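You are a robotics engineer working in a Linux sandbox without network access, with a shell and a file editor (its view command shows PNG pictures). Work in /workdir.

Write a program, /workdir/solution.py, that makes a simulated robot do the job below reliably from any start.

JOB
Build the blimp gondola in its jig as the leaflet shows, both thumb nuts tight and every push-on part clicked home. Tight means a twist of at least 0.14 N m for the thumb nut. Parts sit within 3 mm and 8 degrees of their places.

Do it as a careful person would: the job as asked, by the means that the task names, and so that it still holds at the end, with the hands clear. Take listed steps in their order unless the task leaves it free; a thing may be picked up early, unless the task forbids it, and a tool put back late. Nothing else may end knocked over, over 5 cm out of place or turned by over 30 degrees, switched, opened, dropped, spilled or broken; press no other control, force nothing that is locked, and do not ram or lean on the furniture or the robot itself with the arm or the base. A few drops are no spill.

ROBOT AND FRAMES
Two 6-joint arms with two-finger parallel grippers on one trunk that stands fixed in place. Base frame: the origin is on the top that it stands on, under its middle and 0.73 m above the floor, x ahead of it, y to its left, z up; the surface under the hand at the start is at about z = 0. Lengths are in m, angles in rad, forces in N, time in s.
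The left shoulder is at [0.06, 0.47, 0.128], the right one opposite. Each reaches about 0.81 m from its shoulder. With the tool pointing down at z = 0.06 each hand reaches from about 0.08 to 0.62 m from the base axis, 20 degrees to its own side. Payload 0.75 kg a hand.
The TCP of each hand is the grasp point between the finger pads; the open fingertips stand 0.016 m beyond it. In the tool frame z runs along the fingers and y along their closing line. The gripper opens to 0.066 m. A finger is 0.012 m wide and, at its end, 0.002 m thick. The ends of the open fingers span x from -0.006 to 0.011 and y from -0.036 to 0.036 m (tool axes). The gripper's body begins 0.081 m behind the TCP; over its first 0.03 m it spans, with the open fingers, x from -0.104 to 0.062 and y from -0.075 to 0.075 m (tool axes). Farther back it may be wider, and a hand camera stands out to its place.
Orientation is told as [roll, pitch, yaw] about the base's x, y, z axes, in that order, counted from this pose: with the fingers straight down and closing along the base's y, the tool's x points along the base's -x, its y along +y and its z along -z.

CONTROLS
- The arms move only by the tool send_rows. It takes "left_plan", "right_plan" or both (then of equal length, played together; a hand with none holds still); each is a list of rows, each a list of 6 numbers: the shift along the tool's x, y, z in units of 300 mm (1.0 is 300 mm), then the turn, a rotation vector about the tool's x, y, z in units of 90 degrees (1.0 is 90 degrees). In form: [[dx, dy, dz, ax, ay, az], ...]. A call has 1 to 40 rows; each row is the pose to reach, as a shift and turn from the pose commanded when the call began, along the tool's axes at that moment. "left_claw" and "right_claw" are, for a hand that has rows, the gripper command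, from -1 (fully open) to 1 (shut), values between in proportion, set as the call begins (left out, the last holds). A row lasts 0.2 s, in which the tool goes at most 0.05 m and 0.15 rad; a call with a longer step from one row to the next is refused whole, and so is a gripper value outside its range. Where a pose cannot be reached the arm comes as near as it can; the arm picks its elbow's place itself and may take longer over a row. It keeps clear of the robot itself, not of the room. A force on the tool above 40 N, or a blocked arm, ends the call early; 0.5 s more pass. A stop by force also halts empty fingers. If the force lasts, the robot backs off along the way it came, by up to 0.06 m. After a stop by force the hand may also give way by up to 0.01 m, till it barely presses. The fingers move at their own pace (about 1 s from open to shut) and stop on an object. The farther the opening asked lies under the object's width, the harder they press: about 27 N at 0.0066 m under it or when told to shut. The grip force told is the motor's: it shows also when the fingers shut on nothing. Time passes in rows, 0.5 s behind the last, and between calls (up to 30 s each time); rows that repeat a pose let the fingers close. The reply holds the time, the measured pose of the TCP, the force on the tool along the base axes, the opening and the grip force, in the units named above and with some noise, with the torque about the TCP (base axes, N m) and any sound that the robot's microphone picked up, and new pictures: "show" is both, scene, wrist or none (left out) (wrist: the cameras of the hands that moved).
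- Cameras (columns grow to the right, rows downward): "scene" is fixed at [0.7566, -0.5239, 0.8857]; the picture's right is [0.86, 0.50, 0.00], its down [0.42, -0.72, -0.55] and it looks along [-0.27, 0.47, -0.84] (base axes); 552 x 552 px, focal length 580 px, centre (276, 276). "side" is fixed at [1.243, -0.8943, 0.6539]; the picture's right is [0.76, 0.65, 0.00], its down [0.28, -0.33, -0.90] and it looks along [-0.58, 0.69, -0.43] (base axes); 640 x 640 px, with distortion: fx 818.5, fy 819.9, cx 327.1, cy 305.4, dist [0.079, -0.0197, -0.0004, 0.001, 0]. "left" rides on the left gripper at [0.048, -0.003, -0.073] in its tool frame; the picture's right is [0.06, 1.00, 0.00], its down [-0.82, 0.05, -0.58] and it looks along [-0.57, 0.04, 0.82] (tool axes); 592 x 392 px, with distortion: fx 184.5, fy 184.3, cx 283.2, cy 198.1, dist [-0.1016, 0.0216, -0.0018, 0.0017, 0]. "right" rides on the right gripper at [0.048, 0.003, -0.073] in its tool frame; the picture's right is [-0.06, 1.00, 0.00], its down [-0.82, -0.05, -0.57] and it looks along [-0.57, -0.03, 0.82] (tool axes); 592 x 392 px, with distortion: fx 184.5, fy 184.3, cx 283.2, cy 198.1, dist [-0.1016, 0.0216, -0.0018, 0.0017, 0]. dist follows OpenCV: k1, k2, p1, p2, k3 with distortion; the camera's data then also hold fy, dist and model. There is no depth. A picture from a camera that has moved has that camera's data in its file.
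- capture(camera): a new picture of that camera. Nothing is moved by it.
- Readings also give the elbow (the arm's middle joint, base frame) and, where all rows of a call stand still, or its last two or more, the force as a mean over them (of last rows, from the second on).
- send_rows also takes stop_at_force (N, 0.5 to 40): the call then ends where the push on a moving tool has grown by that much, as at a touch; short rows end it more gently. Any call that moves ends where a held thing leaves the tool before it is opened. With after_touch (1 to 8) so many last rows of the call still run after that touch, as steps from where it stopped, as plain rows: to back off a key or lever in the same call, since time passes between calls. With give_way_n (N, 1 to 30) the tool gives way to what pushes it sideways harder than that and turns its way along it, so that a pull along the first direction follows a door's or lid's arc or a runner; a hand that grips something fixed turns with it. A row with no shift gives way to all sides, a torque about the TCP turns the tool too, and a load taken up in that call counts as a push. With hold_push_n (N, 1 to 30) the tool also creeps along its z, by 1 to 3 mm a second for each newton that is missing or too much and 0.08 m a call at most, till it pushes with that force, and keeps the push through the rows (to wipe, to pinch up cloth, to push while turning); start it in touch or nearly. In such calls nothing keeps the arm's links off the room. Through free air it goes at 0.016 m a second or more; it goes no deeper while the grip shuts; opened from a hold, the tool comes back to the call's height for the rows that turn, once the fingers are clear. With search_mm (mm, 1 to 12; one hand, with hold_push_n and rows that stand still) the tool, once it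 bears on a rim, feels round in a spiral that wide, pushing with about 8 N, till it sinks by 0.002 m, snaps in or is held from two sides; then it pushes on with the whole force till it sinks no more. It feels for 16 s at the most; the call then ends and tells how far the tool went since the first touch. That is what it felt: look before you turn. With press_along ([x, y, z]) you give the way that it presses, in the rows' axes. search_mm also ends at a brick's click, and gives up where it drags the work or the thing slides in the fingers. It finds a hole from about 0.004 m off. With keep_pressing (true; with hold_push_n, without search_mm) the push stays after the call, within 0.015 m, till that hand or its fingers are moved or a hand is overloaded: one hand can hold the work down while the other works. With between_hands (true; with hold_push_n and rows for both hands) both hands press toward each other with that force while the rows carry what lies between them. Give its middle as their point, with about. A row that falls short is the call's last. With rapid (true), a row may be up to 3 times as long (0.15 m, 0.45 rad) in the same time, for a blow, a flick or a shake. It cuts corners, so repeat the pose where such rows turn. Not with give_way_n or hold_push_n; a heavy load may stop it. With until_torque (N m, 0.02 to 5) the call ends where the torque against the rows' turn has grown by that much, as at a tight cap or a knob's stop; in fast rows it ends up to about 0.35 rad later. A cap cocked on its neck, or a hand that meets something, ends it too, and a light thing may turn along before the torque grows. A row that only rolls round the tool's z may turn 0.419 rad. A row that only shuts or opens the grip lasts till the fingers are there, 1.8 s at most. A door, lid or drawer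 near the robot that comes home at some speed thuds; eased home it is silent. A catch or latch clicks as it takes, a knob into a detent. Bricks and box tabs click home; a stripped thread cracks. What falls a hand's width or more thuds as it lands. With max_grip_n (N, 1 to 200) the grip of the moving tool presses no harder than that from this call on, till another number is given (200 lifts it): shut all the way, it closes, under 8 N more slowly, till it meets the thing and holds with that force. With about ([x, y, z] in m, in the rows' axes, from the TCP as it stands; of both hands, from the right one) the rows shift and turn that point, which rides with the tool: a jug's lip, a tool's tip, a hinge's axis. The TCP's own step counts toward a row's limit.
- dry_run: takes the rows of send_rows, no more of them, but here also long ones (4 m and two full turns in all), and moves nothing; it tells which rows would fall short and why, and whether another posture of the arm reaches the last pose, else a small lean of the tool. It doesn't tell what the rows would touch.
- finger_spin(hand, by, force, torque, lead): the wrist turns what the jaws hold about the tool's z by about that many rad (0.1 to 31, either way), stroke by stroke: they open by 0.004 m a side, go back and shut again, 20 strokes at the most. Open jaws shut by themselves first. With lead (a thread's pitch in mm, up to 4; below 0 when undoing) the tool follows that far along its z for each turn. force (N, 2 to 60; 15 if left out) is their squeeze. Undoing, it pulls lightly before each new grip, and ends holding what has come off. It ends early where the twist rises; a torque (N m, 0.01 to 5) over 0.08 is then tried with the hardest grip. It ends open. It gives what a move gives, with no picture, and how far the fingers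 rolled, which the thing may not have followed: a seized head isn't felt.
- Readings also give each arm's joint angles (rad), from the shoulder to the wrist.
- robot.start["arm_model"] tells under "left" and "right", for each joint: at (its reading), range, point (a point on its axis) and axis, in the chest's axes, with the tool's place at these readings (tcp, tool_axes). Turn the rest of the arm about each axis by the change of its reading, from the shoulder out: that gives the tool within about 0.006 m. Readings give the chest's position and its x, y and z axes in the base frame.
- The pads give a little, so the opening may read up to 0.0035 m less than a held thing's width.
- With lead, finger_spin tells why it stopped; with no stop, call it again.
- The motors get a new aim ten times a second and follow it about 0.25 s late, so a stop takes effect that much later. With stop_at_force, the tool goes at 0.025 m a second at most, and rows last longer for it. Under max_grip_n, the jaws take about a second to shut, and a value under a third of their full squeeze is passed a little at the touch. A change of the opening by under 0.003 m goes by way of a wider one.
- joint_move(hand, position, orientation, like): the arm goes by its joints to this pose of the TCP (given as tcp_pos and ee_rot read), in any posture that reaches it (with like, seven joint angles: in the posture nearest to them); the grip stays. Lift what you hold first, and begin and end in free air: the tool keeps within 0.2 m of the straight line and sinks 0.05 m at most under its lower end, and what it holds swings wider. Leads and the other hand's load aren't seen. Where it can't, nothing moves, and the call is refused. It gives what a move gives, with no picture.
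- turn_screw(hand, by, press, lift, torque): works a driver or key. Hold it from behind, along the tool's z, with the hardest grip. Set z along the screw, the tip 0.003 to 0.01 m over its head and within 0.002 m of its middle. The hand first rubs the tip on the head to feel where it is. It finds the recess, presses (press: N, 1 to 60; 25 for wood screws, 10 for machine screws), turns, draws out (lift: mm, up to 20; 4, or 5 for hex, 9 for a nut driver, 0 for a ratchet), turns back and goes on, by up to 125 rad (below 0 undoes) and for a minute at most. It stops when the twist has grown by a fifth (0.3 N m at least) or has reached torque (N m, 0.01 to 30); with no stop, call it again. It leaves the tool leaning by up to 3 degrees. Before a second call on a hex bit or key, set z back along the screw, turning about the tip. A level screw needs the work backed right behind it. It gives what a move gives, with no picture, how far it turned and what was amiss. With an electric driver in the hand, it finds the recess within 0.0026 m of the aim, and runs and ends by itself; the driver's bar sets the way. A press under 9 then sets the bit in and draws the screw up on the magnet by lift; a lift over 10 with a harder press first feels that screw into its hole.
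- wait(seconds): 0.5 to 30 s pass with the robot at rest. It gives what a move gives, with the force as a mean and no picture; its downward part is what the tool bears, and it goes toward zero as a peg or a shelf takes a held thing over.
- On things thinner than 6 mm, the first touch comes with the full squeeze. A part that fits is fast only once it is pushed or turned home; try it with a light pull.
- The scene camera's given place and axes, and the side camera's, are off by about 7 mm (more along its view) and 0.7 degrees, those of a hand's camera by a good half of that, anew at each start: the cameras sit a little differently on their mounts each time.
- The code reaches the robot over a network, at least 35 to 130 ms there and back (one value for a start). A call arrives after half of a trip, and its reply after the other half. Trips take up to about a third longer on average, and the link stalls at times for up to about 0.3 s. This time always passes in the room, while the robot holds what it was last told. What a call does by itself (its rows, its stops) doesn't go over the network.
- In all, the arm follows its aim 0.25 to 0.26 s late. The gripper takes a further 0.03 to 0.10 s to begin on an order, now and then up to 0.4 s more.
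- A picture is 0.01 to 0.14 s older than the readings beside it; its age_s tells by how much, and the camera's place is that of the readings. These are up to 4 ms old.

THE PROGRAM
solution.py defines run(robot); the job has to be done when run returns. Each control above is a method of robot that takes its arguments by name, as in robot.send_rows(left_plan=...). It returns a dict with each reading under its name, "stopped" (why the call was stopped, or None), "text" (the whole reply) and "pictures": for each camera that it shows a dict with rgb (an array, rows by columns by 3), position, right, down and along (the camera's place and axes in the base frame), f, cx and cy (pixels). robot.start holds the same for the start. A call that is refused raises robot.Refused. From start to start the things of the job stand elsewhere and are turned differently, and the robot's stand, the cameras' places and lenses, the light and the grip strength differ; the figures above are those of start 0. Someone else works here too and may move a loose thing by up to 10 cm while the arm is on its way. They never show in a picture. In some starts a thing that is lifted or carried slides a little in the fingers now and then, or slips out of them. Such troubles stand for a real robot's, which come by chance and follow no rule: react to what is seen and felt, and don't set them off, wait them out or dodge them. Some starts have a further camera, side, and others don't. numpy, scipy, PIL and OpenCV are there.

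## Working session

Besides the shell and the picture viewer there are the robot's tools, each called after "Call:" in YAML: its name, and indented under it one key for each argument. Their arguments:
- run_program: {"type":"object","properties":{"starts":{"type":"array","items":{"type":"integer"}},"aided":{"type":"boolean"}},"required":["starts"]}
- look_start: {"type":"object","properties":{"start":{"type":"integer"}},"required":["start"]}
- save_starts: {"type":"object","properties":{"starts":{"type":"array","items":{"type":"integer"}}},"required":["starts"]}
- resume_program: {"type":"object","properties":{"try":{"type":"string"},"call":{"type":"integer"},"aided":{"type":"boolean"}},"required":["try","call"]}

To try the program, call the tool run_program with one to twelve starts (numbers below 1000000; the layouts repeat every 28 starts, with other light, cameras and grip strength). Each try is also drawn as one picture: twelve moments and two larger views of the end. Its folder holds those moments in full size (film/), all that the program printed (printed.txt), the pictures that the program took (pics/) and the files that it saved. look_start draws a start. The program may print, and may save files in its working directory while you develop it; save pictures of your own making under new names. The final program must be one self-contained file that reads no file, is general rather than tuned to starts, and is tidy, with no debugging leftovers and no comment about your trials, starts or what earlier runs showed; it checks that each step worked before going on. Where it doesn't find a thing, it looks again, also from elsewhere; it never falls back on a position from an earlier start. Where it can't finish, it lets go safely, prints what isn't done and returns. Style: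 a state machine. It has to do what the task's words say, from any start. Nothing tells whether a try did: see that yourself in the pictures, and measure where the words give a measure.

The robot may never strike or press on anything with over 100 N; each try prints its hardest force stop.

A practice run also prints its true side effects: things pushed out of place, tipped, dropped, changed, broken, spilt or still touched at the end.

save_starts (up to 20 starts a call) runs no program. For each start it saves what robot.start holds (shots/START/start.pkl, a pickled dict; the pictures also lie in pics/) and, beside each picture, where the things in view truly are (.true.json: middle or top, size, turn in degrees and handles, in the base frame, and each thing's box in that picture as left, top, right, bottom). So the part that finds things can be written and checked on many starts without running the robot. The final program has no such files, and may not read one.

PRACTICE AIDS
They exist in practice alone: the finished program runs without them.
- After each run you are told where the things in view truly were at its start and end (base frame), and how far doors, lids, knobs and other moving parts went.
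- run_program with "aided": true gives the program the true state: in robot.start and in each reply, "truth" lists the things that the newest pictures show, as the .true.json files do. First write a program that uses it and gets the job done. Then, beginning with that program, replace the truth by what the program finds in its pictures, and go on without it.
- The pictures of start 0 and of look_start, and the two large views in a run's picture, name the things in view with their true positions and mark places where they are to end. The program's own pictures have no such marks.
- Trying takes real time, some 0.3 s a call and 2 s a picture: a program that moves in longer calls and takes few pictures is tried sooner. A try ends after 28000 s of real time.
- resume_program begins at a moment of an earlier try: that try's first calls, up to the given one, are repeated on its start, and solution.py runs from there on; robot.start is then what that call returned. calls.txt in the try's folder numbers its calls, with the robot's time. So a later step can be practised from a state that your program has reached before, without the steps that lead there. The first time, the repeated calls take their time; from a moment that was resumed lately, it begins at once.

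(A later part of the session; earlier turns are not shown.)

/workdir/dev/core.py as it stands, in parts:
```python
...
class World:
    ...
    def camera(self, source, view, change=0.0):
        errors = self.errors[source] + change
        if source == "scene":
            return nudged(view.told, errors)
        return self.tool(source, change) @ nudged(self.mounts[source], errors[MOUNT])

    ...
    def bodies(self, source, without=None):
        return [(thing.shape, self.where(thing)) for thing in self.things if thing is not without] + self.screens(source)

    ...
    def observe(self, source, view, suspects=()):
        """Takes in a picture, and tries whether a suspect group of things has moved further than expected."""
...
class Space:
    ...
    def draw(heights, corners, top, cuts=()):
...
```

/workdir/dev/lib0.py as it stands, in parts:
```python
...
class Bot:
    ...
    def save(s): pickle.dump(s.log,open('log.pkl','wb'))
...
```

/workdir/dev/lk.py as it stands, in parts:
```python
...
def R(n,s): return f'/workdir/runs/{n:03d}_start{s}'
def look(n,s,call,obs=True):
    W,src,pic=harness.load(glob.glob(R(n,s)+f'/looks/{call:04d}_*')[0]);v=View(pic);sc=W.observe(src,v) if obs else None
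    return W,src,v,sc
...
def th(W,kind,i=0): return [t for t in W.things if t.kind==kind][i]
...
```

View /workdir/dev/v/a.png

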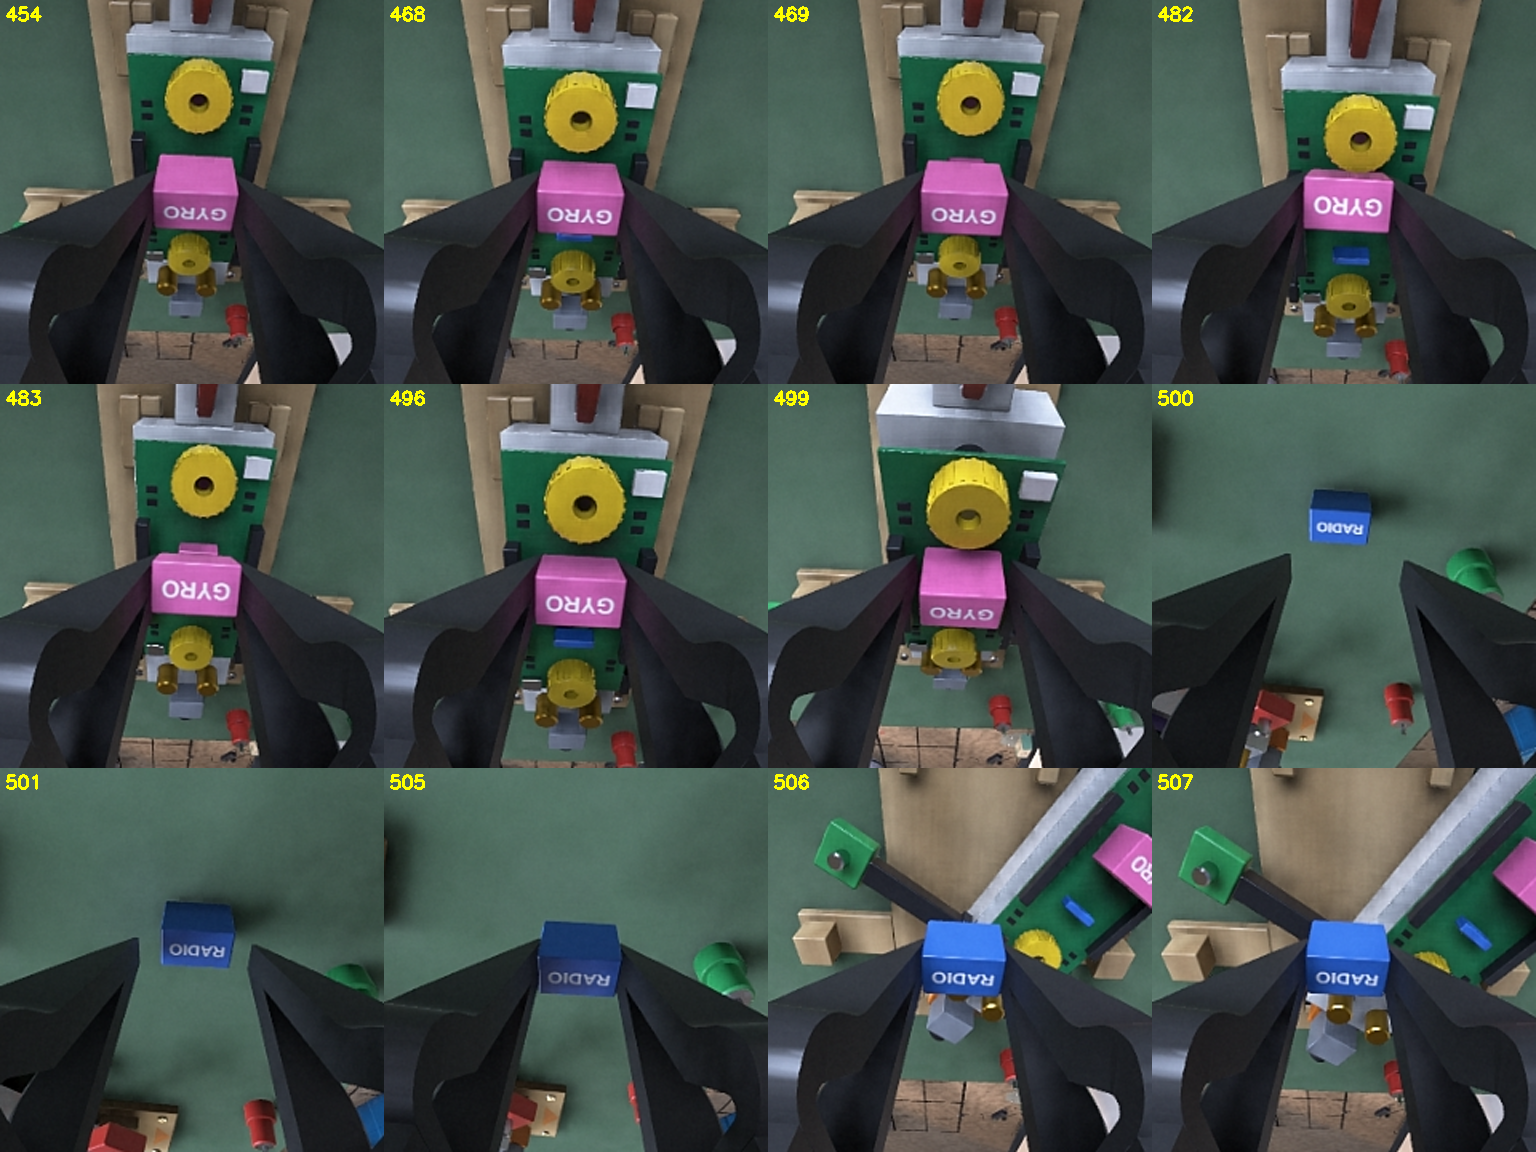

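```bash
cd /workdir/dev; export OMP_NUM_THREADS=1 OPENBLAS_NUM_THREADS=1; python3 - <<'E'
from lk import *
T=[]
for c in (183,184,205,207):
    W,src,v,sc=look(34,61,c,False);t=th(W,'board');T.append(draw(v,W.camera(src,v),W.bodies(src),[],1))
    f=W.observe(src,v);print(c,src,{k.kind:np.round(x,2) for k,x in f.items()});T.append(draw(v,W.camera(src,v),W.bodies(src),range(len(W.things)),1))
save('v/a.png',T,2)
E
cat ../src/d_vision.py
```

```text
def tint(rgb):
    """Brightness and two colour ratios on a log scale, so that differences don't depend on the light."""
    r, g, b = np.moveaxis(np.log(np.asarray(rgb, np.float32) + 12), -1, 0)
    return np.stack([(r + g + b) * (0.55 / 3), r - g, b - g], -1)


PALETTE = list(COLOURS)
TINTS = tint([COLOURS[name] for name in PALETTE])


class View:
    """One picture with its lens."""

    def __init__(self, picture):
        self.rgb = np.asarray(picture["rgb"], np.float32)
        self.size = np.array(self.rgb.shape[1::-1])
        self.focal = np.array([picture["f"], picture.get("fy", picture["f"])], float)
        self.middle = np.array([picture["cx"], picture["cy"]], float) - 0.5
        self.dist = np.array(picture.get("dist", np.zeros(5)), float)
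        u, _, vt = np.linalg.svd(np.array([picture["right"], picture["down"], picture["along"]], float).T)
        self.told = frame(u @ vt, picture["position"])
        self.softened, self.off_mat = {}, None

    def project(self, camera, points):
        local = (points - camera[:3, 3]) @ camera[:3, :3]
        depth = np.maximum(local[..., 2], 1e-4)
        x, y = local[..., 0] / depth, local[..., 1] / depth
        k1, k2, p1, p2, k3 = self.dist
        r2 = np.minimum(x * x + y * y, 9.0 if self.focal[0] < 300 else 1.0)
        gain = 1 + r2 * (k1 + r2 * (k2 + r2 * k3))
        return np.stack([x * gain + 2 * p1 * x * y + p2 * (r2 + 2 * x * x),
                         y * gain + 2 * p2 * x * y + p1 * (r2 + 2 * y * y)], -1) * self.focal + self.middle

    def slopes(self, camera, points):
        """Pixels, and pixels per metre along each base axis."""
        pixels = self.project(camera, points[:, None] + np.vstack([np.zeros(3), np.eye(3) * 1e-5]))
        return pixels[:, 0], (pixels[:, 1:] - pixels[:, :1]) / 1e-5

    def rays(self, camera, pixels):
        lens = np.array([[self.focal[0], 0, self.middle[0]], [0, self.focal[1], self.middle[1]], [0, 0, 1]])
        plain = cv2.undistortPointsIter(np.asarray(pixels, float).reshape(-1, 1, 2), lens, self.dist,
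                                        None, None, (3, 40, 1e-6)).reshape(-1, 2)
        return unit(np.c_[plain, np.ones(len(plain))] @ camera[:3, :3].T)

    def inside(self, pixels, margin=0):
        return ((pixels >= margin) & (pixels <= self.size - 1 - margin)).all(-1)

    def tints(self, blur):
        if blur not in self.softened:
            self.softened[blur] = tint(cv2.GaussianBlur(self.rgb, (0, 0), blur))
        return self.softened[blur]


def sample(image, pixels):
    """Values of an image at a two-dimensional array of pixel places."""
    return cv2.remap(image, pixels.astype(np.float32), None, cv2.INTER_LINEAR, borderMode=cv2.BORDER_REPLICATE)


def cast(bodies, eye, rays):
    """Distance, normal, colour and body of what each ray meets first; the table is body -1."""
    depth = np.where(rays[:, 2] < -1e-3, -eye[2] / np.minimum(rays[:, 2], -1e-3), 9.0)
    normal = np.tile(UP, (len(rays), 1))
    colour, owner = np.zeros(len(rays), int), np.full(len(rays), -1)

    def toward(centre, radius, directions):
        along = directions @ centre
        return np.flatnonzero((centre @ centre - along * along < radius * radius) & (along > -radius))

    for index, (shape, pose) in enumerate(bodies):
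        near = toward(apply(pose, shape.centre) - eye, shape.radius, rays)
        if not len(near):
            continue
        origin, local = (eye - pose[:3, 3]) @ pose[:3, :3], rays[near] @ pose[:3, :3]
        for solid in shape.solids:
            some = toward(solid.centre - origin, solid.radius, local)
            if len(some):
                reach, facing = solid.hit(origin, local[some])
                first = reach < depth[near[some]]
                rows = near[some[first]]
                depth[rows], normal[rows] = reach[first], facing[first] @ pose[:3, :3].T
                colour[rows], owner[rows] = PALETTE.index(solid.colour), index
    return depth, normal, colour, owner


class Edges:
    """Points on the edges that some of the bodies should show in a view, with the contrast to expect."""

    def __init__(self, view, camera, bodies, wanted, spacing=4.0, gap=1.2):
        eye = camera[:3, 3]
        rows = [np.zeros((0, 14))]
        for index in wanted:
            shape, pose = bodies[index]
            some = shape.outline((eye - pose[:3, 3]) @ pose[:3, :3])
            rows.append(np.c_[np.full(len(some), index), some, shape.points[some], apply(pose, shape.points[some]),
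                              shape.tangents[some] @ pose[:3, :3].T, shape.outward[some] @ pose[:3, :3].T])
        rows = np.vstack(rows)
        rows = rows[view.inside(view.project(camera, rows[:, 5:8]), 5)]
        pixels, slopes = view.slopes(camera, rows[:, 5:8])
        along = unit(np.einsum("nij,ni->nj", slopes, rows[:, 8:11]))
        across = np.c_[-along[:, 1], along[:, 0]]
        sight = rows[:, 5:8] - eye
        aside = unit(np.cross(rows[:, 8:11], sight))
        aside *= (gap / (np.einsum("nij,ni,nj->n", slopes, aside, across) + 1e-9))[:, None]
        cell = np.c_[np.floor(pixels / spacing), np.floor(np.arctan2(*along.T) % np.pi / 0.8), rows[:, 0],
                     np.floor(np.linalg.norm(sight, axis=1) / 0.02)]
        keep = np.unique(cell @ [1, 1e3, 1e6, 1e7, 1e9], return_index=True)[1]
        depth = cast(bodies, eye, unit(sight[keep]))[0]
        keep = keep[depth > np.linalg.norm(sight[keep], axis=1) - 0.0007]
        both = cast(bodies, eye, unit(np.vstack([sight[keep] - aside[keep], sight[keep] + aside[keep]])))
        depth, normal, colour, owner = (values.reshape(2, len(keep), *values.shape[1:]) for values in both)
        step = np.abs(np.einsum("ni,ni->n", normal[0], unit(sight[keep] + aside[keep]) * depth[1][:, None]
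                                - unit(sight[keep] - aside[keep]) * depth[0][:, None]))
        real = (colour[0] != colour[1]) | ((normal[0] * normal[1]).sum(1) < 0.85) | (step > 0.002)
        real &= (owner == rows[keep, 0]).any(0) & (colour != PALETTE.index("unknown")).all(0)
        keep = keep[real]
        self.body, self.number = rows[keep, 0].astype(int), rows[keep, 1].astype(int)
        self.local, self.pixels, self.across = rows[keep, 2:5], pixels[keep], across[keep]
        self.swell = (unit(aside[keep]) * rows[keep, 11:]).sum(1)
        self.colours = colour[:, real].T
        self.contrast = TINTS[self.colours[:, 1]] - TINTS[self.colours[:, 0]]
        self.clear = np.where((self.colours == PALETTE.index("steel")).any(1), np.linalg.norm(self.contrast[:, 1:], axis=1) > 0.7,
                              np.linalg.norm(self.contrast, axis=1) > 0.2)

    def __len__(self):
        return len(self.body)

    def places(self, poses):
        """The points in the base frame, given the pose of each body."""
        poses = np.asarray(poses)[self.body]
        return np.einsum("nij,nj->ni", poses[:, :3, :3], self.local) + poses[:, :3, 3]


def likeness(change, contrast):
    """1 where a change of tint is the expected one, 0 where there is none, below 0 where it is reversed."""
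    return 2 * (change * contrast).sum(-1) / ((change ** 2).sum(-1) + (contrast ** 2).sum(-1) + 1e-6)


def agreement(view, edges, pixels, blur, rows):
    """How well the picture shows the expected contrast at each of several sets of pixel places."""
    image, reach = view.tints(blur), edges.across[rows] * (0.8 + blur)
    return likeness(sample(image, pixels + reach) - sample(image, pixels - reach), edges.contrast[rows])


def find_edges(view, edges, pixels, reach, rows=slice(None)):
    """Offset across each edge at which the picture shows it, and how surely (0 to 1)."""
    steps = np.arange(-reach - 2, reach + 2.01, 0.5)
    across = edges.across[rows, None]
    line, along = pixels[:, None] + steps[:, None] * across, across[..., ::-1] * [1, -1]
    profile = sum(sample(view.rgb, line + k * along) for k in (-1.0, 0.0, 1.0)) / 3
    tints = tint(profile)
    change = tints[:, 8:] - tints[:, :-8]
    size = (change ** 2).sum(-1)
    quality = np.where(edges.clear[rows, None], np.maximum(likeness(change, edges.contrast[rows, None]), 0),
                       0.5 * size / (size + 0.01))
    rise = unit(profile[:, 8:] - profile[:, :-8])
    rate = profile[:, 3:] - profile[:, :-3]
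    rate = (rate[:, 1:] + rate[:, :-1]) / 2
    before, at, after = (np.einsum("nsc,nsc->ns", rate[:, k:k + rise.shape[1]], rise) for k in (1, 2, 3))
    offsets = steps[4:-4] + 0.25 * np.clip((before - after) / np.minimum(before - 2 * at + after, -1e-9), -1, 1)
    crisp = np.linalg.norm(profile[:, 6:-2] - profile[:, 2:-6], axis=-1)
    quality = quality * ((at >= before) & (at > after)) * crisp ** 2 / (crisp ** 2 + 64)
    best = (quality * np.exp(-0.7 * (offsets / reach) ** 2)).argmax(1)
    each = np.arange(len(best))
    return offsets[each, best], quality[each, best]Traceback (most recent call last):
  File "<stdin>", line 4, in <module>
  File "/workdir/dev/lk.py", line 7, in look
    W,src,pic=harness.load(glob.glob(R(n,s)+f'/looks/{call:04d}_*')[0]);v=View(pic);sc=W.observe(src,v) if obs else None
                           ~~~~~~~~~~~~~~~~~~~~~~~~~~~~~~~~~~~~~~~~^^^
IndexError: list index out of range
```

View /workdir/dev/v/a.png

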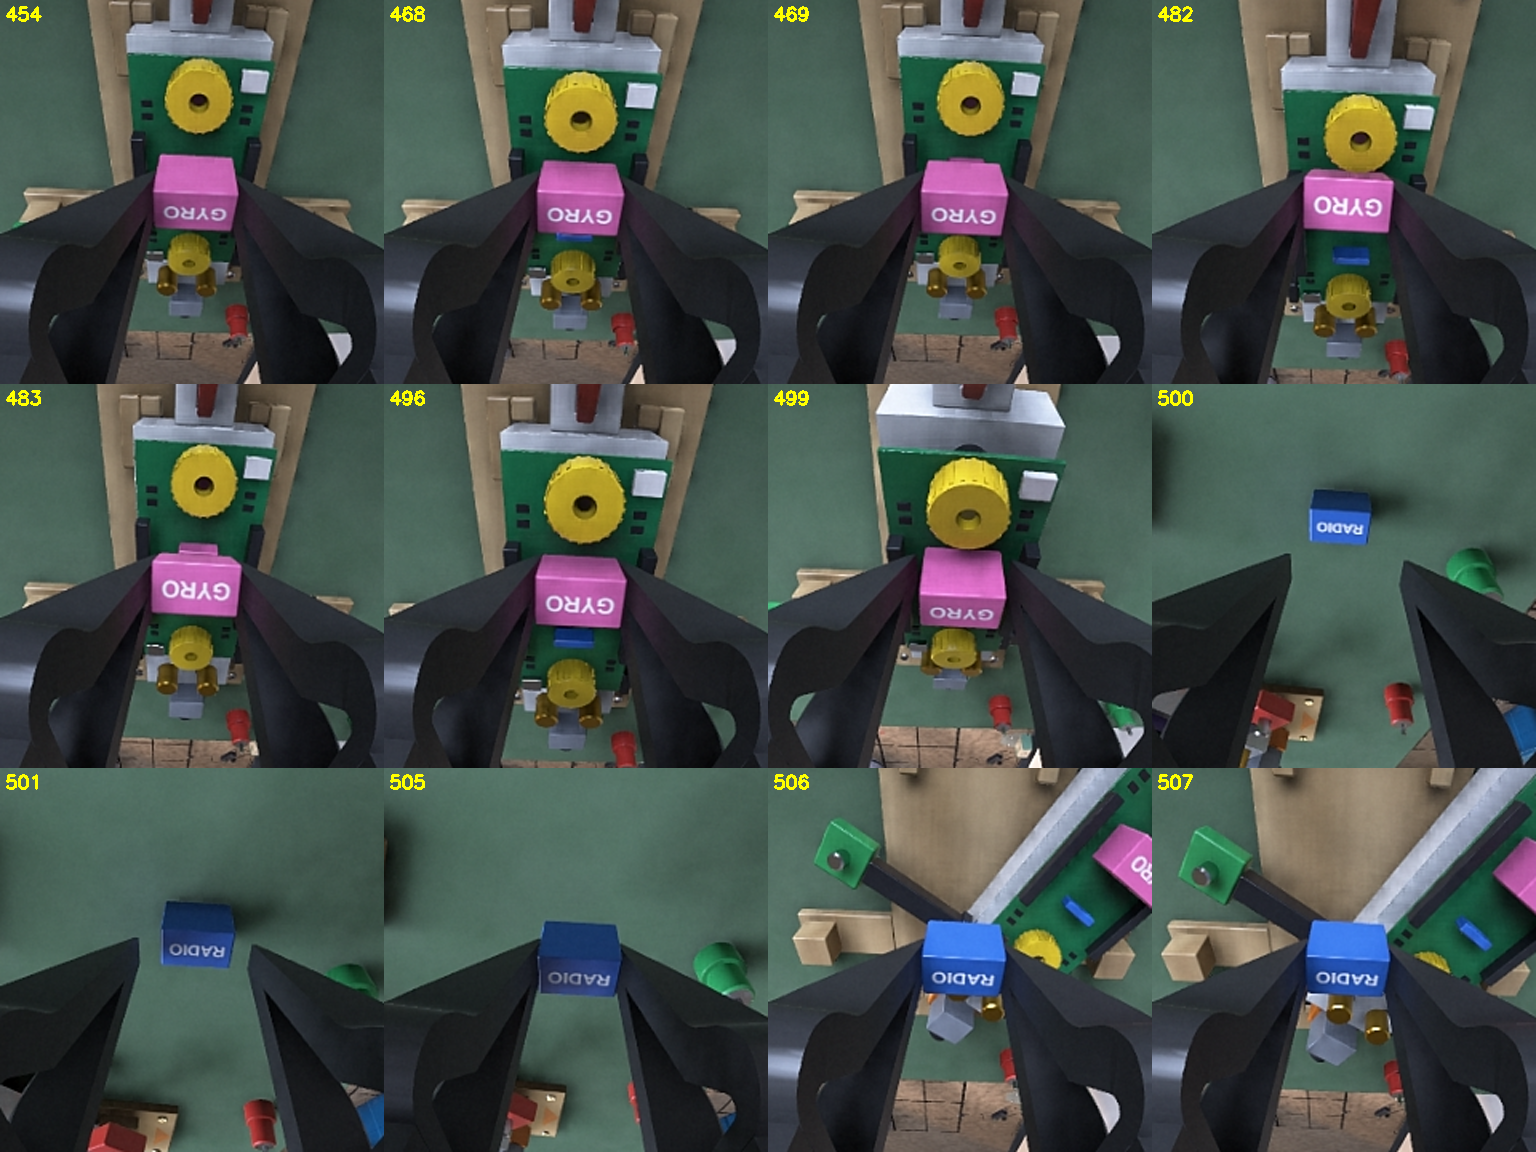

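```bash
cd /workdir/dev; export OMP_NUM_THREADS=1 OPENBLAS_NUM_THREADS=1; rm v/a.png; ls ../runs/034_start61/looks | awk -F_ '$1>=168 && $1<=192' | tr '\n' ' '; python3 - <<'E'
from lk import *
T=[]
cs=sorted(int(f.split('/')[-1][:4]) for f in glob.glob(R(34,61)+'/looks/*'))
for c in [c for c in cs if 181<=c<=186][:3]+[205]:
    W,src,v,sc=look(34,61,c,False);t=th(W,'board');T.append(draw(v,W.camera(src,v),W.bodies(src),[],1))
    f=W.observe(src,v);print(c,src,{k.kind:np.round(x,2) for k,x in f.items()});T.append(draw(v,W.camera(src,v),W.bodies(src),range(len(W.things)),1))
save('v/a.png',T,2)
E
```

```text
0169_left.pkl 0171_right.pkl 0172_right.pkl 0176_right.pkl 0177_right.pkl 0182_right.pkl 0184_right.pkl 0186_right.pkl 0188_right.pkl 0189_right.pkl 0190_right.pkl 0191_right.pkl 182 right {'jig': array([  0.44,  32.12, 119.  ]), 'hull': array([ 0.37,  8.71, 28.  ]), 'boom': array([ 0.35, 17.3 , 77.  ]), 'nut': array([ 0.63, 12.36, 28.  ]), 'board': array([  0.44, 148.56, 384.  ])}
184 right {'jig': array([ 0.28, 21.23, 91.  ]), 'hull': array([ 0.44, 11.76, 45.  ]), 'board': array([  0.07,  48.6 , 421.  ])}
186 right {'jig': array([  0.33,  27.27, 119.  ]), 'hull': array([ 0.41, 12.55, 56.  ]), 'board': array([  0.09,  50.43, 380.  ])}
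205 right {'jig': array([ 0.29, 22.2 , 98.  ]), 'hull': array([ 0.45, 11.27, 45.  ]), 'board': array([  0.07,  44.76, 432.  ])}
```

View /workdir/dev/v/a.png

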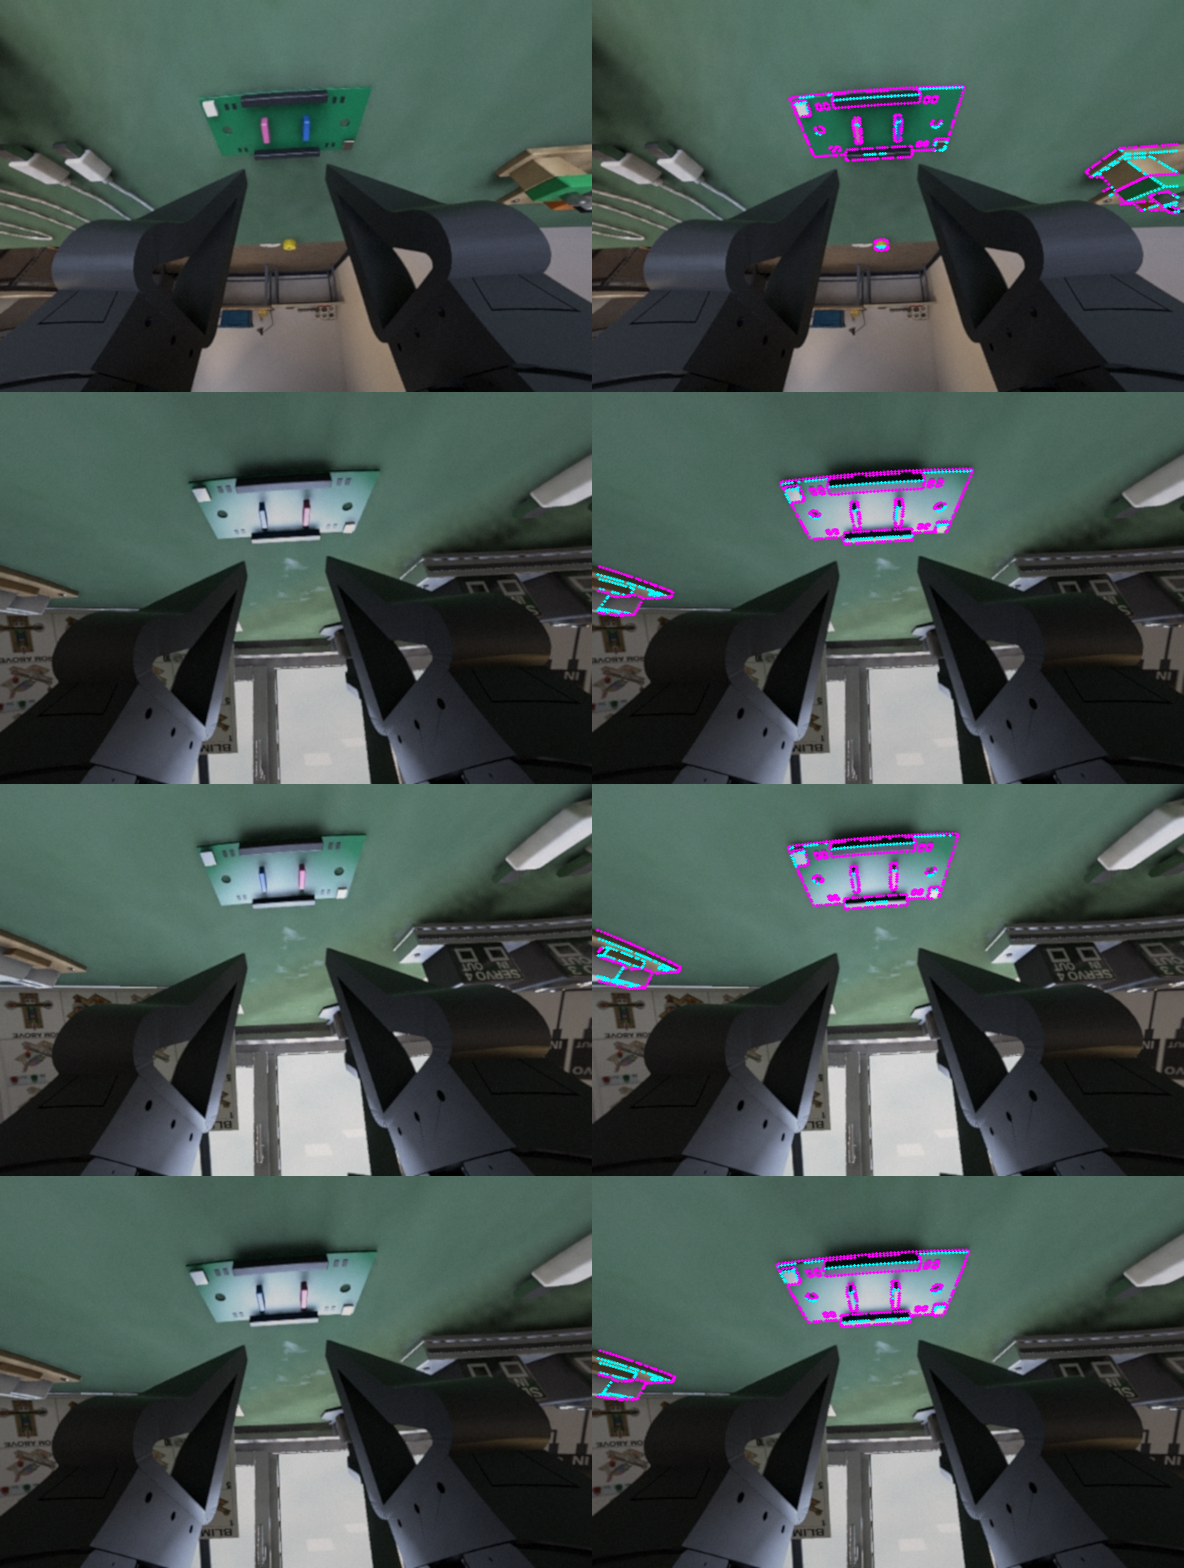

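```bash
cd /workdir; cat src/f_finding.py src/b_solids.py; cd dev; cat harness.py
```

```text
CONTRASTS = TINTS - TINTS[0]
TURNS = {"slug": 0, "spacer": 0, "nut": 0, "duct": 0, "red pod": 0, "green pod": 0, "battery": np.pi, "gyro": np.pi,
         "radio": np.pi, "black propeller": np.pi, "orange propeller": np.pi}
RANDOM = np.random.default_rng(0)


def period(kind):
    """The turn after which a thing looks the same again; 0 for a round one."""
    return TURNS.get(kind, 2 * np.pi)


def on_grid(view, camera, height, cell):
    """A grid over the table at a height: its places, their pixels, and which are in the picture."""
    places = np.dstack(np.meshgrid(np.arange(0.18, 0.8, cell), np.arange(-0.62, 0.66, cell), height))
    pixels = view.project(camera, places)
    sight = places - camera[:3, 3]
    far = np.linalg.norm(sight, axis=2)
    return places, pixels, view.inside(pixels, 2) & (sight @ camera[:3, 2] > 0.45 * far) & (far < view.focal[0] / 380)


def off_mat(view, camera):
    """How each pixel's tint differs from that of the mat round about it."""
    if view.off_mat is None:
        tints = view.tints(0.5)
        _, pixels, seen = on_grid(view, camera, 0.0, 0.01)
        hues = sample(tints, pixels)[seen][:, 1:]
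        hue = TINTS[0, 1:]
        for spread in (0.15, 0.1, 0.08):
            hue = np.average(hues, 0, np.exp(-((hues - hue) ** 2).sum(1) / spread ** 2) + 1e-9)
        weight = np.exp(-((tints[..., 1:] - hue) ** 2).sum(2, keepdims=True) / 0.1 ** 2).astype(np.float32) + 1e-9
        weighted = np.dstack([tints * weight, weight])
        local = cv2.GaussianBlur(weighted, (0, 0), 7) + 0.02 * weighted.mean((0, 1))
        view.off_mat = tints - local[..., :3] / local[..., 3:]
    return view.off_mat


def foreign(differences):
    """Near 1 for pixels that are not mat, near 0 for the mat and its shadows."""
    size = (differences ** 2) @ np.float32([0.15, 1, 1])
    return size ** 2 / (size ** 2 + 0.2 ** 4)


def covered(view, camera, bodies):
    """The pixels that the bodies take up."""
    mask = np.zeros(view.rgb.shape[:2], np.uint8)
    for shape, pose in bodies:
        for solid in shape.solids:
            corners = apply(pose, solid.corners)
            if ((corners - camera[:3, 3]) @ camera[:3, 2] > 0.01).all():
                cv2.fillConvexPoly(mask, cv2.convexHull(np.round(view.project(camera, corners)).astype(np.int32)), 1)
    return mask


def grown(mask, radius):
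    size = 2 * int(radius) + 1
    return cv2.dilate(mask, cv2.getStructuringElement(cv2.MORPH_ELLIPSE, (size, size)))


def plan_view(shape, yaw, cell):
    """The contrast to the mat that a thing shows from above, its footprint, and a band of mat round it."""
    fine, blur = cell / 2, 0.3 * np.median(shape.points[:, 2]) + 0.004
    half = int((np.linalg.norm(shape.points[:, :2], axis=1).max() + blur) / cell) + 4
    colours = np.zeros((4 * half + 2,) * 2, np.uint8)
    for solid in sorted(shape.solids, key=lambda solid: solid.corners[:, 2].max()):
        corners = np.round((solid.corners @ rot_z(yaw).T)[:, :2] / fine + 2 * half + 0.5).astype(np.int32)
        cv2.fillConvexPoly(colours, cv2.convexHull(corners), PALETTE.index(solid.colour))
    footprint = np.float32(colours > 0)
    band = grown(footprint, blur / fine + 6) - grown(footprint, blur / fine)
    return [cv2.resize(image, None, fx=0.5, fy=0.5, interpolation=cv2.INTER_AREA)
            for image in (CONTRASTS[colours], footprint, band)]


def candidates(view, camera, kind, known, count):
    """Places on the table that look like a thing, leaving out the pixels that are known."""
    shape = SHAPES[kind]
    cell = 0.003 if shape.radius < 0.05 else 0.006
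    places, pixels, seen = on_grid(view, camera, 0.7 * np.median(shape.points[:, 2]) + 0.002, cell)
    if not seen.any():
        return []
    x, y, width, height = cv2.boundingRect(seen.astype(np.uint8))
    places, pixels, seen = (grid[y:y + height, x:x + width] for grid in (places, pixels, seen))
    image = sample(off_mat(view, camera) * (1 - known[..., None]), pixels) * seen[..., None]
    power, other = (image ** 2).sum(2), foreign(image)
    yaws = np.arange(0, max(period(kind), 1e-3), min(np.pi / 4, 3 * cell / shape.radius))
    scores = []
    for yaw in yaws:
        contrast, footprint, band = plan_view(shape, yaw, cell)
        product = sum(cv2.filter2D(image[..., k], -1, contrast[..., k]) for k in range(3))
        alike = 2 * product / (cv2.filter2D(power, -1, footprint) + (contrast ** 2).sum())
        apart = cv2.filter2D(other, -1, footprint / footprint.sum() - 1.5 * band / band.sum())
        scores.append(0.3 * alike + 0.8 * apart if kind == "duct" else alike + 0.3 * apart)
    best, which = np.max(scores, 0), np.argmax(scores, 0)
    peaks = (best == grown(best, 5)) & (best > max(0.3, 0.5 * best.max())) & seen
    order = np.argsort(-best[peaks])[:count]
    return [flat(x, y, yaws[k]) for (x, y, _), k in zip(places[peaks][order], which[peaks][order])]


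def best_twist(view, edges, rows, points, camera, pivot, covariance, tries):
    """The twist about the pivot, drawn from the covariance, that lays some edge points best on the picture."""
    pixels, slopes = view.slopes(camera, points)
    flow = np.concatenate([np.cross((points - pivot)[:, :, None], slopes, axis=1), slopes], 1)
    mean, spread, score = np.zeros(6), covariance, 0.0
    for share in (1.0, 0.5, 0.3, 0.2):
        wobble = np.sqrt(np.einsum("nik,ij,njk->", flow, spread, flow) / len(rows))
        twists = RANDOM.multivariate_normal(mean, spread, int(tries * share), check_valid="ignore")
        twists[0] = mean
        blur = 0.6 if wobble < 3 else 1.2 if wobble < 6 else 2.5 if wobble < 12 else 4.0
        scores = agreement(view, edges, pixels + np.tensordot(twists, flow, (1, 1)), blur, rows).mean(1)
        elite = twists[np.argsort(-scores)[:10]]
        mean, spread, score = elite[0], 0.7 * np.cov(elite.T) + 0.05 * spread, scores.max()
    return mean, score


def flat_doubt(shift, yaw):
    """Covariance of a thing that stands on a level surface."""
    return np.diag([1e-4, 1e-4, yaw, shift, shift, 2e-5]) ** 2


def colour_fit(view, camera, body, others):
    """How well the pixels where a body should show have its colours."""
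    spots = np.argwhere(covered(view, camera, [body]))[:, ::-1]
    spots = spots[::max(1, len(spots) // 300)]
    if not len(spots):
        return 0.0
    _, _, colour, owner = cast([body] + others, camera[:3, 3], view.rays(camera, spots))
    fits = likeness(off_mat(view, camera)[spots[:, 1], spots[:, 0]], CONTRASTS[colour])[owner == 0]
    return fits.mean() if len(fits) else 0.0


def crowding(view, camera, body, known):
    """The share of the pixels just outside a body that are neither mat nor known."""
    mask = covered(view, camera, [body])
    band = (grown(mask, 5) > grown(mask, 2)) & (known == 0)
    return foreign(off_mat(view, camera)[band]).mean() if band.any() else 0.0


def in_line(camera, shape, pose, bodies):
    """The bodies that may show before or behind a thing."""
    sight = unit(pose[:3, 3] - camera[:3, 3])
    return [(other, place) for other, place in bodies
            if np.linalg.norm(np.cross(apply(place, other.centre) - camera[:3, 3], sight)) < other.radius + 2 * shape.radius]


def match(view, camera, kind, pose, others, known, shift=0.005):
    """The pose near a guess at which a standing thing fits the picture best, and how well (0 to 1)."""
    shape = SHAPES[kind]
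    others = in_line(camera, shape, pose, others)

    def refined(guess, scale):
        edges = Edges(view, camera, [(shape, guess)] + others, [0], spacing=3 if shape.radius < 0.05 else 6)
        rows = np.flatnonzero(edges.clear)
        if len(rows) < 6:
            return 0.0, guess
        doubt = flat_doubt(shift * scale, scale * min(0.25, shift / shape.radius) * (period(kind) > 0))
        twist, score = best_twist(view, edges, rows, edges.places([guess])[rows], camera, guess[:3, 3], doubt, 200)
        return score, nudged(guess, twist * [0, 0, 1, 1, 1, 0])

    def rated(score, guess):
        return (score + colour_fit(view, camera, (shape, guess), others)) / 2, guess

    first, pose = refined(pose, 1.0)
    if first < 0.15:
        return 0.0, pose
    step = np.pi if shape.radius > 0.05 else np.pi / 4
    turned = [refined(pose @ flat(0, 0, yaw), 0.7) for yaw in np.arange(step, period(kind) - 0.1, step)]
    likely = sorted([(first, pose)] + turned, key=lambda pair: -pair[0])[:3]
    score, pose = max((rated(*refined(guess, 0.3)) for _, guess in likely), key=lambda pair: pair[0])
    return score - 0.6 * crowding(view, camera, (shape, pose), known), pose


def discover(view, camera, kinds, bodies):
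    """Finds things of these kinds among the known bodies: a list of score, kind and pose."""
    found, kinds, bodies = [], list(kinds), list(bodies)
    for smallest, least in ((0.07, 0.45), (0.0, 0.62), (0.0, 0.4)):
        known = grown(covered(view, camera, bodies), 1)
        offers = [(*match(view, camera, kind, pose, bodies, known), kind)
                  for kind in sorted(set(kinds)) if SHAPES[kind].radius > smallest
                  for pose in candidates(view, camera, kind, known, kinds.count(kind) + 3)]
        for score, pose, kind in sorted(offers, key=lambda offer: -offer[0]):
            mask = covered(view, camera, [(SHAPES[kind], pose)]) > 0
            if score > least and kind in kinds and known[mask].mean() < 0.5:
                found.append((score, kind, pose))
                kinds.remove(kind)
                bodies.append((SHAPES[kind], pose))
                known[mask] = 1
    return found


def find_leaflet(view, camera):
    """The pose of the leaflet's lower edge: paper behind it, mat before it and beyond its ends."""
    along = np.linspace(-0.205, 0.205, 21)
    paper = [(-0.485 * z, y, z) for z in (0.008, 0.04) for y in np.r_[along, 3 * [-0.205, 0.205]]]
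    mat = [(x, y, 0) for x in (0.008, 0.02) for y in along] + [(0, s * y, 0) for s in SIDES for y in np.linspace(0.22, 0.25, 6)]
    points, signs = np.array(paper + mat), np.r_[np.ones(len(paper)), -np.ones(len(mat))]
    other = cv2.GaussianBlur(foreign(off_mat(view, camera)), (0, 0), 1.5) - 0.5
    places = RANDOM.uniform([0.15, -0.3, -0.7], [0.5, 0.35, 0.7], (20000, 3))
    for spread in (1.0, 0.5, 0.25, 0.1, 0.0):
        c, s = np.cos(places[:, 2:]), np.sin(places[:, 2:])
        pixels = view.project(camera, np.dstack([places[:, :1] + c * points[:, 0] - s * points[:, 1],
                                                 places[:, 1:2] + s * points[:, 0] + c * points[:, 1],
                                                 0 * c + points[:, 2]]))
        scores = (sample(other, pixels) * view.inside(pixels) * signs).mean(1)
        places = places[np.argsort(-scores)[:20]].repeat(50, 0) + RANDOM.normal(0, [0.006, 0.03, 0.04], (1000, 3)) * spread
    return 2 * scores.max(), flat(*places[0])
class Solid:
    """A convex body of one colour, given by its corners in mm, less any convex cuts."""

    def __init__(self, corners, colour=None, cuts=()):
        corners = np.asarray(corners, float) * MM
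        hull = ConvexHull(corners)
        _, first, face = np.unique(np.round(hull.equations * [1e3, 1e3, 1e3, 1e5]) + 0.0, axis=0,
                                   return_index=True, return_inverse=True)
        face = face.ravel()
        self.normals, self.offsets = hull.equations[first, :3], hull.equations[first, 3]
        self.corners = corners[hull.vertices]
        self.colour, self.cuts = colour, list(cuts)
        self.centre = (corners.min(0) + corners.max(0)) / 2
        self.radius = np.linalg.norm(corners - self.centre, axis=1).max()
        rows = []
        for i, others in enumerate(hull.neighbors):
            for k, j in enumerate(others):
                if j > i and face[i] != face[j]:
                    a, b = corners[np.delete(hull.simplices[i], k)]
                    count = max(1, round(np.linalg.norm(b - a) / 0.002))
                    for share in (np.arange(count) + 0.5) / count:
                        rows.append(np.r_[a + (b - a) * share, unit(b - a),
                                          self.normals[face[i]], self.normals[face[j]]])
        self.edges = np.array(rows)

    def span(self, origin, rays, shrink):
        """Where each ray enters and leaves the uncut body, and through which faces."""
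        slope = rays @ self.normals.T
        slope[np.abs(slope) < 1e-9] = 1e-9
        reach = -(self.normals @ origin + self.offsets + shrink) / slope
        near, far = np.where(slope < 0, reach, -np.inf), np.where(slope > 0, reach, np.inf)
        i, j, rows = near.argmax(1), far.argmin(1), np.arange(len(rays))
        return near[rows, i], far[rows, j], i, j

    def hit(self, origin, rays):
        """Distance and surface normal at which each ray meets the body."""
        near, far, face, _ = self.span(origin, rays, 3e-5)
        normal = self.normals[face]
        for cut in self.cuts:
            start, end, _, face = cut.span(origin, rays, -3e-5)
            inside = (start <= near) & (near < end)
            near = np.where(inside, end, near)
            normal[inside] = -cut.normals[face[inside]]
        return np.where((near < far) & (near > 0), near, np.inf), normal


def box(xs, ys, zs, colour=None, cuts=()):
    return Solid(list(itertools.product(xs, ys, zs)), colour, cuts)


def lathe(profile, colour=None, at=(0, 0), cuts=()):
    """A round body about a vertical axis from (radius, height) pairs."""
    sides = 24 if max(r for r, _ in profile) < 15 else 48
    angles = np.arange(sides) * 2 * np.pi / sides
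    grow = 2 / (1 + np.cos(np.pi / sides))
    return Solid([(at[0] + r * grow * np.cos(a), at[1] + r * grow * np.sin(a), z)
                  for r, z in profile for a in angles], colour, cuts)


def rod(radius, zs, colour=None, at=(0, 0), cuts=()):
    return lathe([(radius, z) for z in zs], colour, at, cuts)


class Shape:
    """Solids that make up one thing, with points along all their edges."""

    def __init__(self, *solids):
        self.solids = solids
        bodies = [(body, body is not solid) for solid in solids for body in [solid] + solid.cuts]
        edges = np.vstack([body.edges for body, _ in bodies])
        self.points, self.tangents, self.side_a, self.side_b = np.hsplit(edges, 4)
        self.hollow = np.concatenate([np.full(len(body.edges), cut) for body, cut in bodies])
        self.outward = unit(self.side_a + self.side_b) * ~self.hollow[:, None]
        self.sharp = (self.side_a * self.side_b).sum(1) < 0.8
        corners = np.vstack([solid.corners for solid in solids])
        self.low, self.high = corners.min(0), corners.max(0)
        self.centre = (self.low + self.high) / 2
        self.radius = np.linalg.norm(corners - self.centre, axis=1).max()

    def gap(self, points):
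        """How far points lie beside the thing, seen from above."""
        return np.min([np.linalg.norm(np.maximum(np.maximum(solid.corners.min(0) - points, points - solid.corners.max(0)), 0)[..., :2], axis=-1)
                       for solid in self.solids], 0)

    def outline(self, eye):
        """Indices of the edge points that may show as an edge from this place."""
        sight = eye - self.points
        a, b = (self.side_a * sight).sum(1) > 0, (self.side_b * sight).sum(1) > 0
        return np.flatnonzero(np.where(self.hollow, self.sharp, (a != b) | (self.sharp & a)))
"""dev only: logs calls and looks"""
import pickle,time,copyreg,sys,os,io,resource,traceback,numpy as np,cv2
np.set_printoptions(precision=2,suppress=True,linewidth=200)
G={};N=[0];T=[0.]
def note(*a):
    with open('log.txt','a') as f: print(f'[{N[0]} {T[0]:.0f}s]',*a,file=f)
class P(pickle.Pickler):
    def persistent_id(s,o):
        if type(o).__name__=='Shape': return ('shape',next(k for k,v in G['SHAPES'].items() if v is o))
        if type(o).__name__=='Rob': return ('robot',)
        if isinstance(o,type) and G.get(o.__name__) is o and o.__name__!='Rotation': return ('cls',o.__name__)
        if isinstance(o,np.ndarray) and o.ndim==3 and o.dtype==np.uint8 and o.shape[2]==3: return ('png',cv2.imencode('.png',o)[1].tobytes())
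        if isinstance(o,np.ndarray) and o.size>5e5:
            import zlib;return ('z',zlib.compress(o.tobytes(),1),str(o.dtype),o.shape)
class U(pickle.Unpickler):
    robot=None
    def persistent_load(s,p):
        if p[0]=='shape': return G['SHAPES'][p[1]]
        if p[0]=='robot': return s.robot
        if p[0]=='cls': return G[p[1]]
        if p[0]=='z':
            import zlib;return np.frombuffer(zlib.decompress(p[1]),p[2]).reshape(p[3]).copy()
        return cv2.imdecode(np.frombuffer(p[1],np.uint8),1)
def dump(o,fn):
    os.makedirs(os.path.dirname(fn) or '.',exist_ok=True)
    with open(fn,'wb') as f: P(f).dump(o)
def load(fn,robot=None):
    u=U(open(fn,'rb'));u.robot=robot;return u.load()
STD=('time_s','chest','left_','right_','left j','right j')
class Rob:
    def __init__(s,r): s.r=r;s.start=r.start;s.Refused=r.Refused
    def __getattr__(s,k):
        f=getattr(s.r,k)
        def g(**a):
            r=f(**a);N[0]+=1;T[0]=r.get('time_s',T[0])
            h=a.get('hand') or ('left' if 'left_plan' in a else 'right' if 'right_plan' in a else None)
            ex=[l for l in r['text'].split('\n') if l.strip() and not l.startswith(STD) and 'picture' not in l[:30]]
            o={x:(len(v) if x.endswith('plan') else round(v,3) if isinstance(v,float) else v) for x,v in a.items() if x not in('position','orientation','like','press_along','hand')}
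            note('   ',k,' '.join(f'{x}={v}' for x,v in o.items()),*([np.array(r[h+'_tcp_pos'])*1e3,'F',r.get(h+'_mean force',r[h+'_wrist_force']),'w',round(r[h+'_grip_width']*1e3,1),r[h+'_grasp_force']] if h else []),*(['STOP',r['stopped']] if r.get('stopped') else []),*ex)
            return r
        return g
def wrap(g,main=None):
    G.update(g);W=g['World'];ob=W.observe
    def observe(s,source,view,suspects=()):
        rd=s.reading;s.reading={k:v for k,v in rd.items() if k!='pictures'}
        pic=dict(rgb=view.rgb.astype(np.uint8),f=view.focal[0],fy=view.focal[1],cx=view.middle[0]+.5,cy=view.middle[1]+.5,dist=view.dist,right=view.told[:3,0],down=view.told[:3,1],along=view.told[:3,2],position=view.told[:3,3])
        dump((s,source,pic),f'looks/{N[0]:04d}_{source}.pkl');s.reading=rd
        c0=s.camera(source,view);sc=ob(s,source,view,suspects);c=s.camera(source,view);j=g['twist_between'](c0,c)
        near=sorted(sc,key=lambda t:np.linalg.norm(s.where(t)[:3,3]-c[:3,3]))
        note('  look',source,'jump %.2fdeg %.1fmm'%(np.degrees(np.linalg.norm(j[:3])),np.linalg.norm(j[3:])*1e3),' '.join(f'{t.kind[:7]}:{sc[t].score:.2f}' for t in near[:9]))
        return sc
    W.observe=observe;run=main or g['run']
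    def wrapped(robot):
        try: run(Rob(robot))
        except Exception: note(traceback.format_exc());print(traceback.format_exc()[-1500:])
        print('calls',N[0],'t',T[0],'cpu',round(time.process_time()),'MB',round(resource.getrusage(0).ru_maxrss/1e3))
    return wrapped
```

```bash
cd /workdir/dev; export OMP_NUM_THREADS=1 OPENBLAS_NUM_THREADS=1; rm v/a.png; python3 - <<'E'
from lk import *
T=[]
cs=sorted(int(f.split('/')[-1][:4]) for f in glob.glob(R(34,38)+'/looks/*'))
for c in [c for c in cs if 86<=c<=93][:3]+[c for c in cs if 125<=c<=132][:3]:
    W,src,v,sc=look(34,38,c,False);T.append(draw(v,W.camera(src,v),W.bodies(src),[],1));print(c)
save('v/a.png',T,2)
E
grep -n "thud\|heard" ../runs/034_start{38,43,74}/log.txt | grep -v snap | cut -c1-260 | head
```

```text
90
91
92
126
128
129
```

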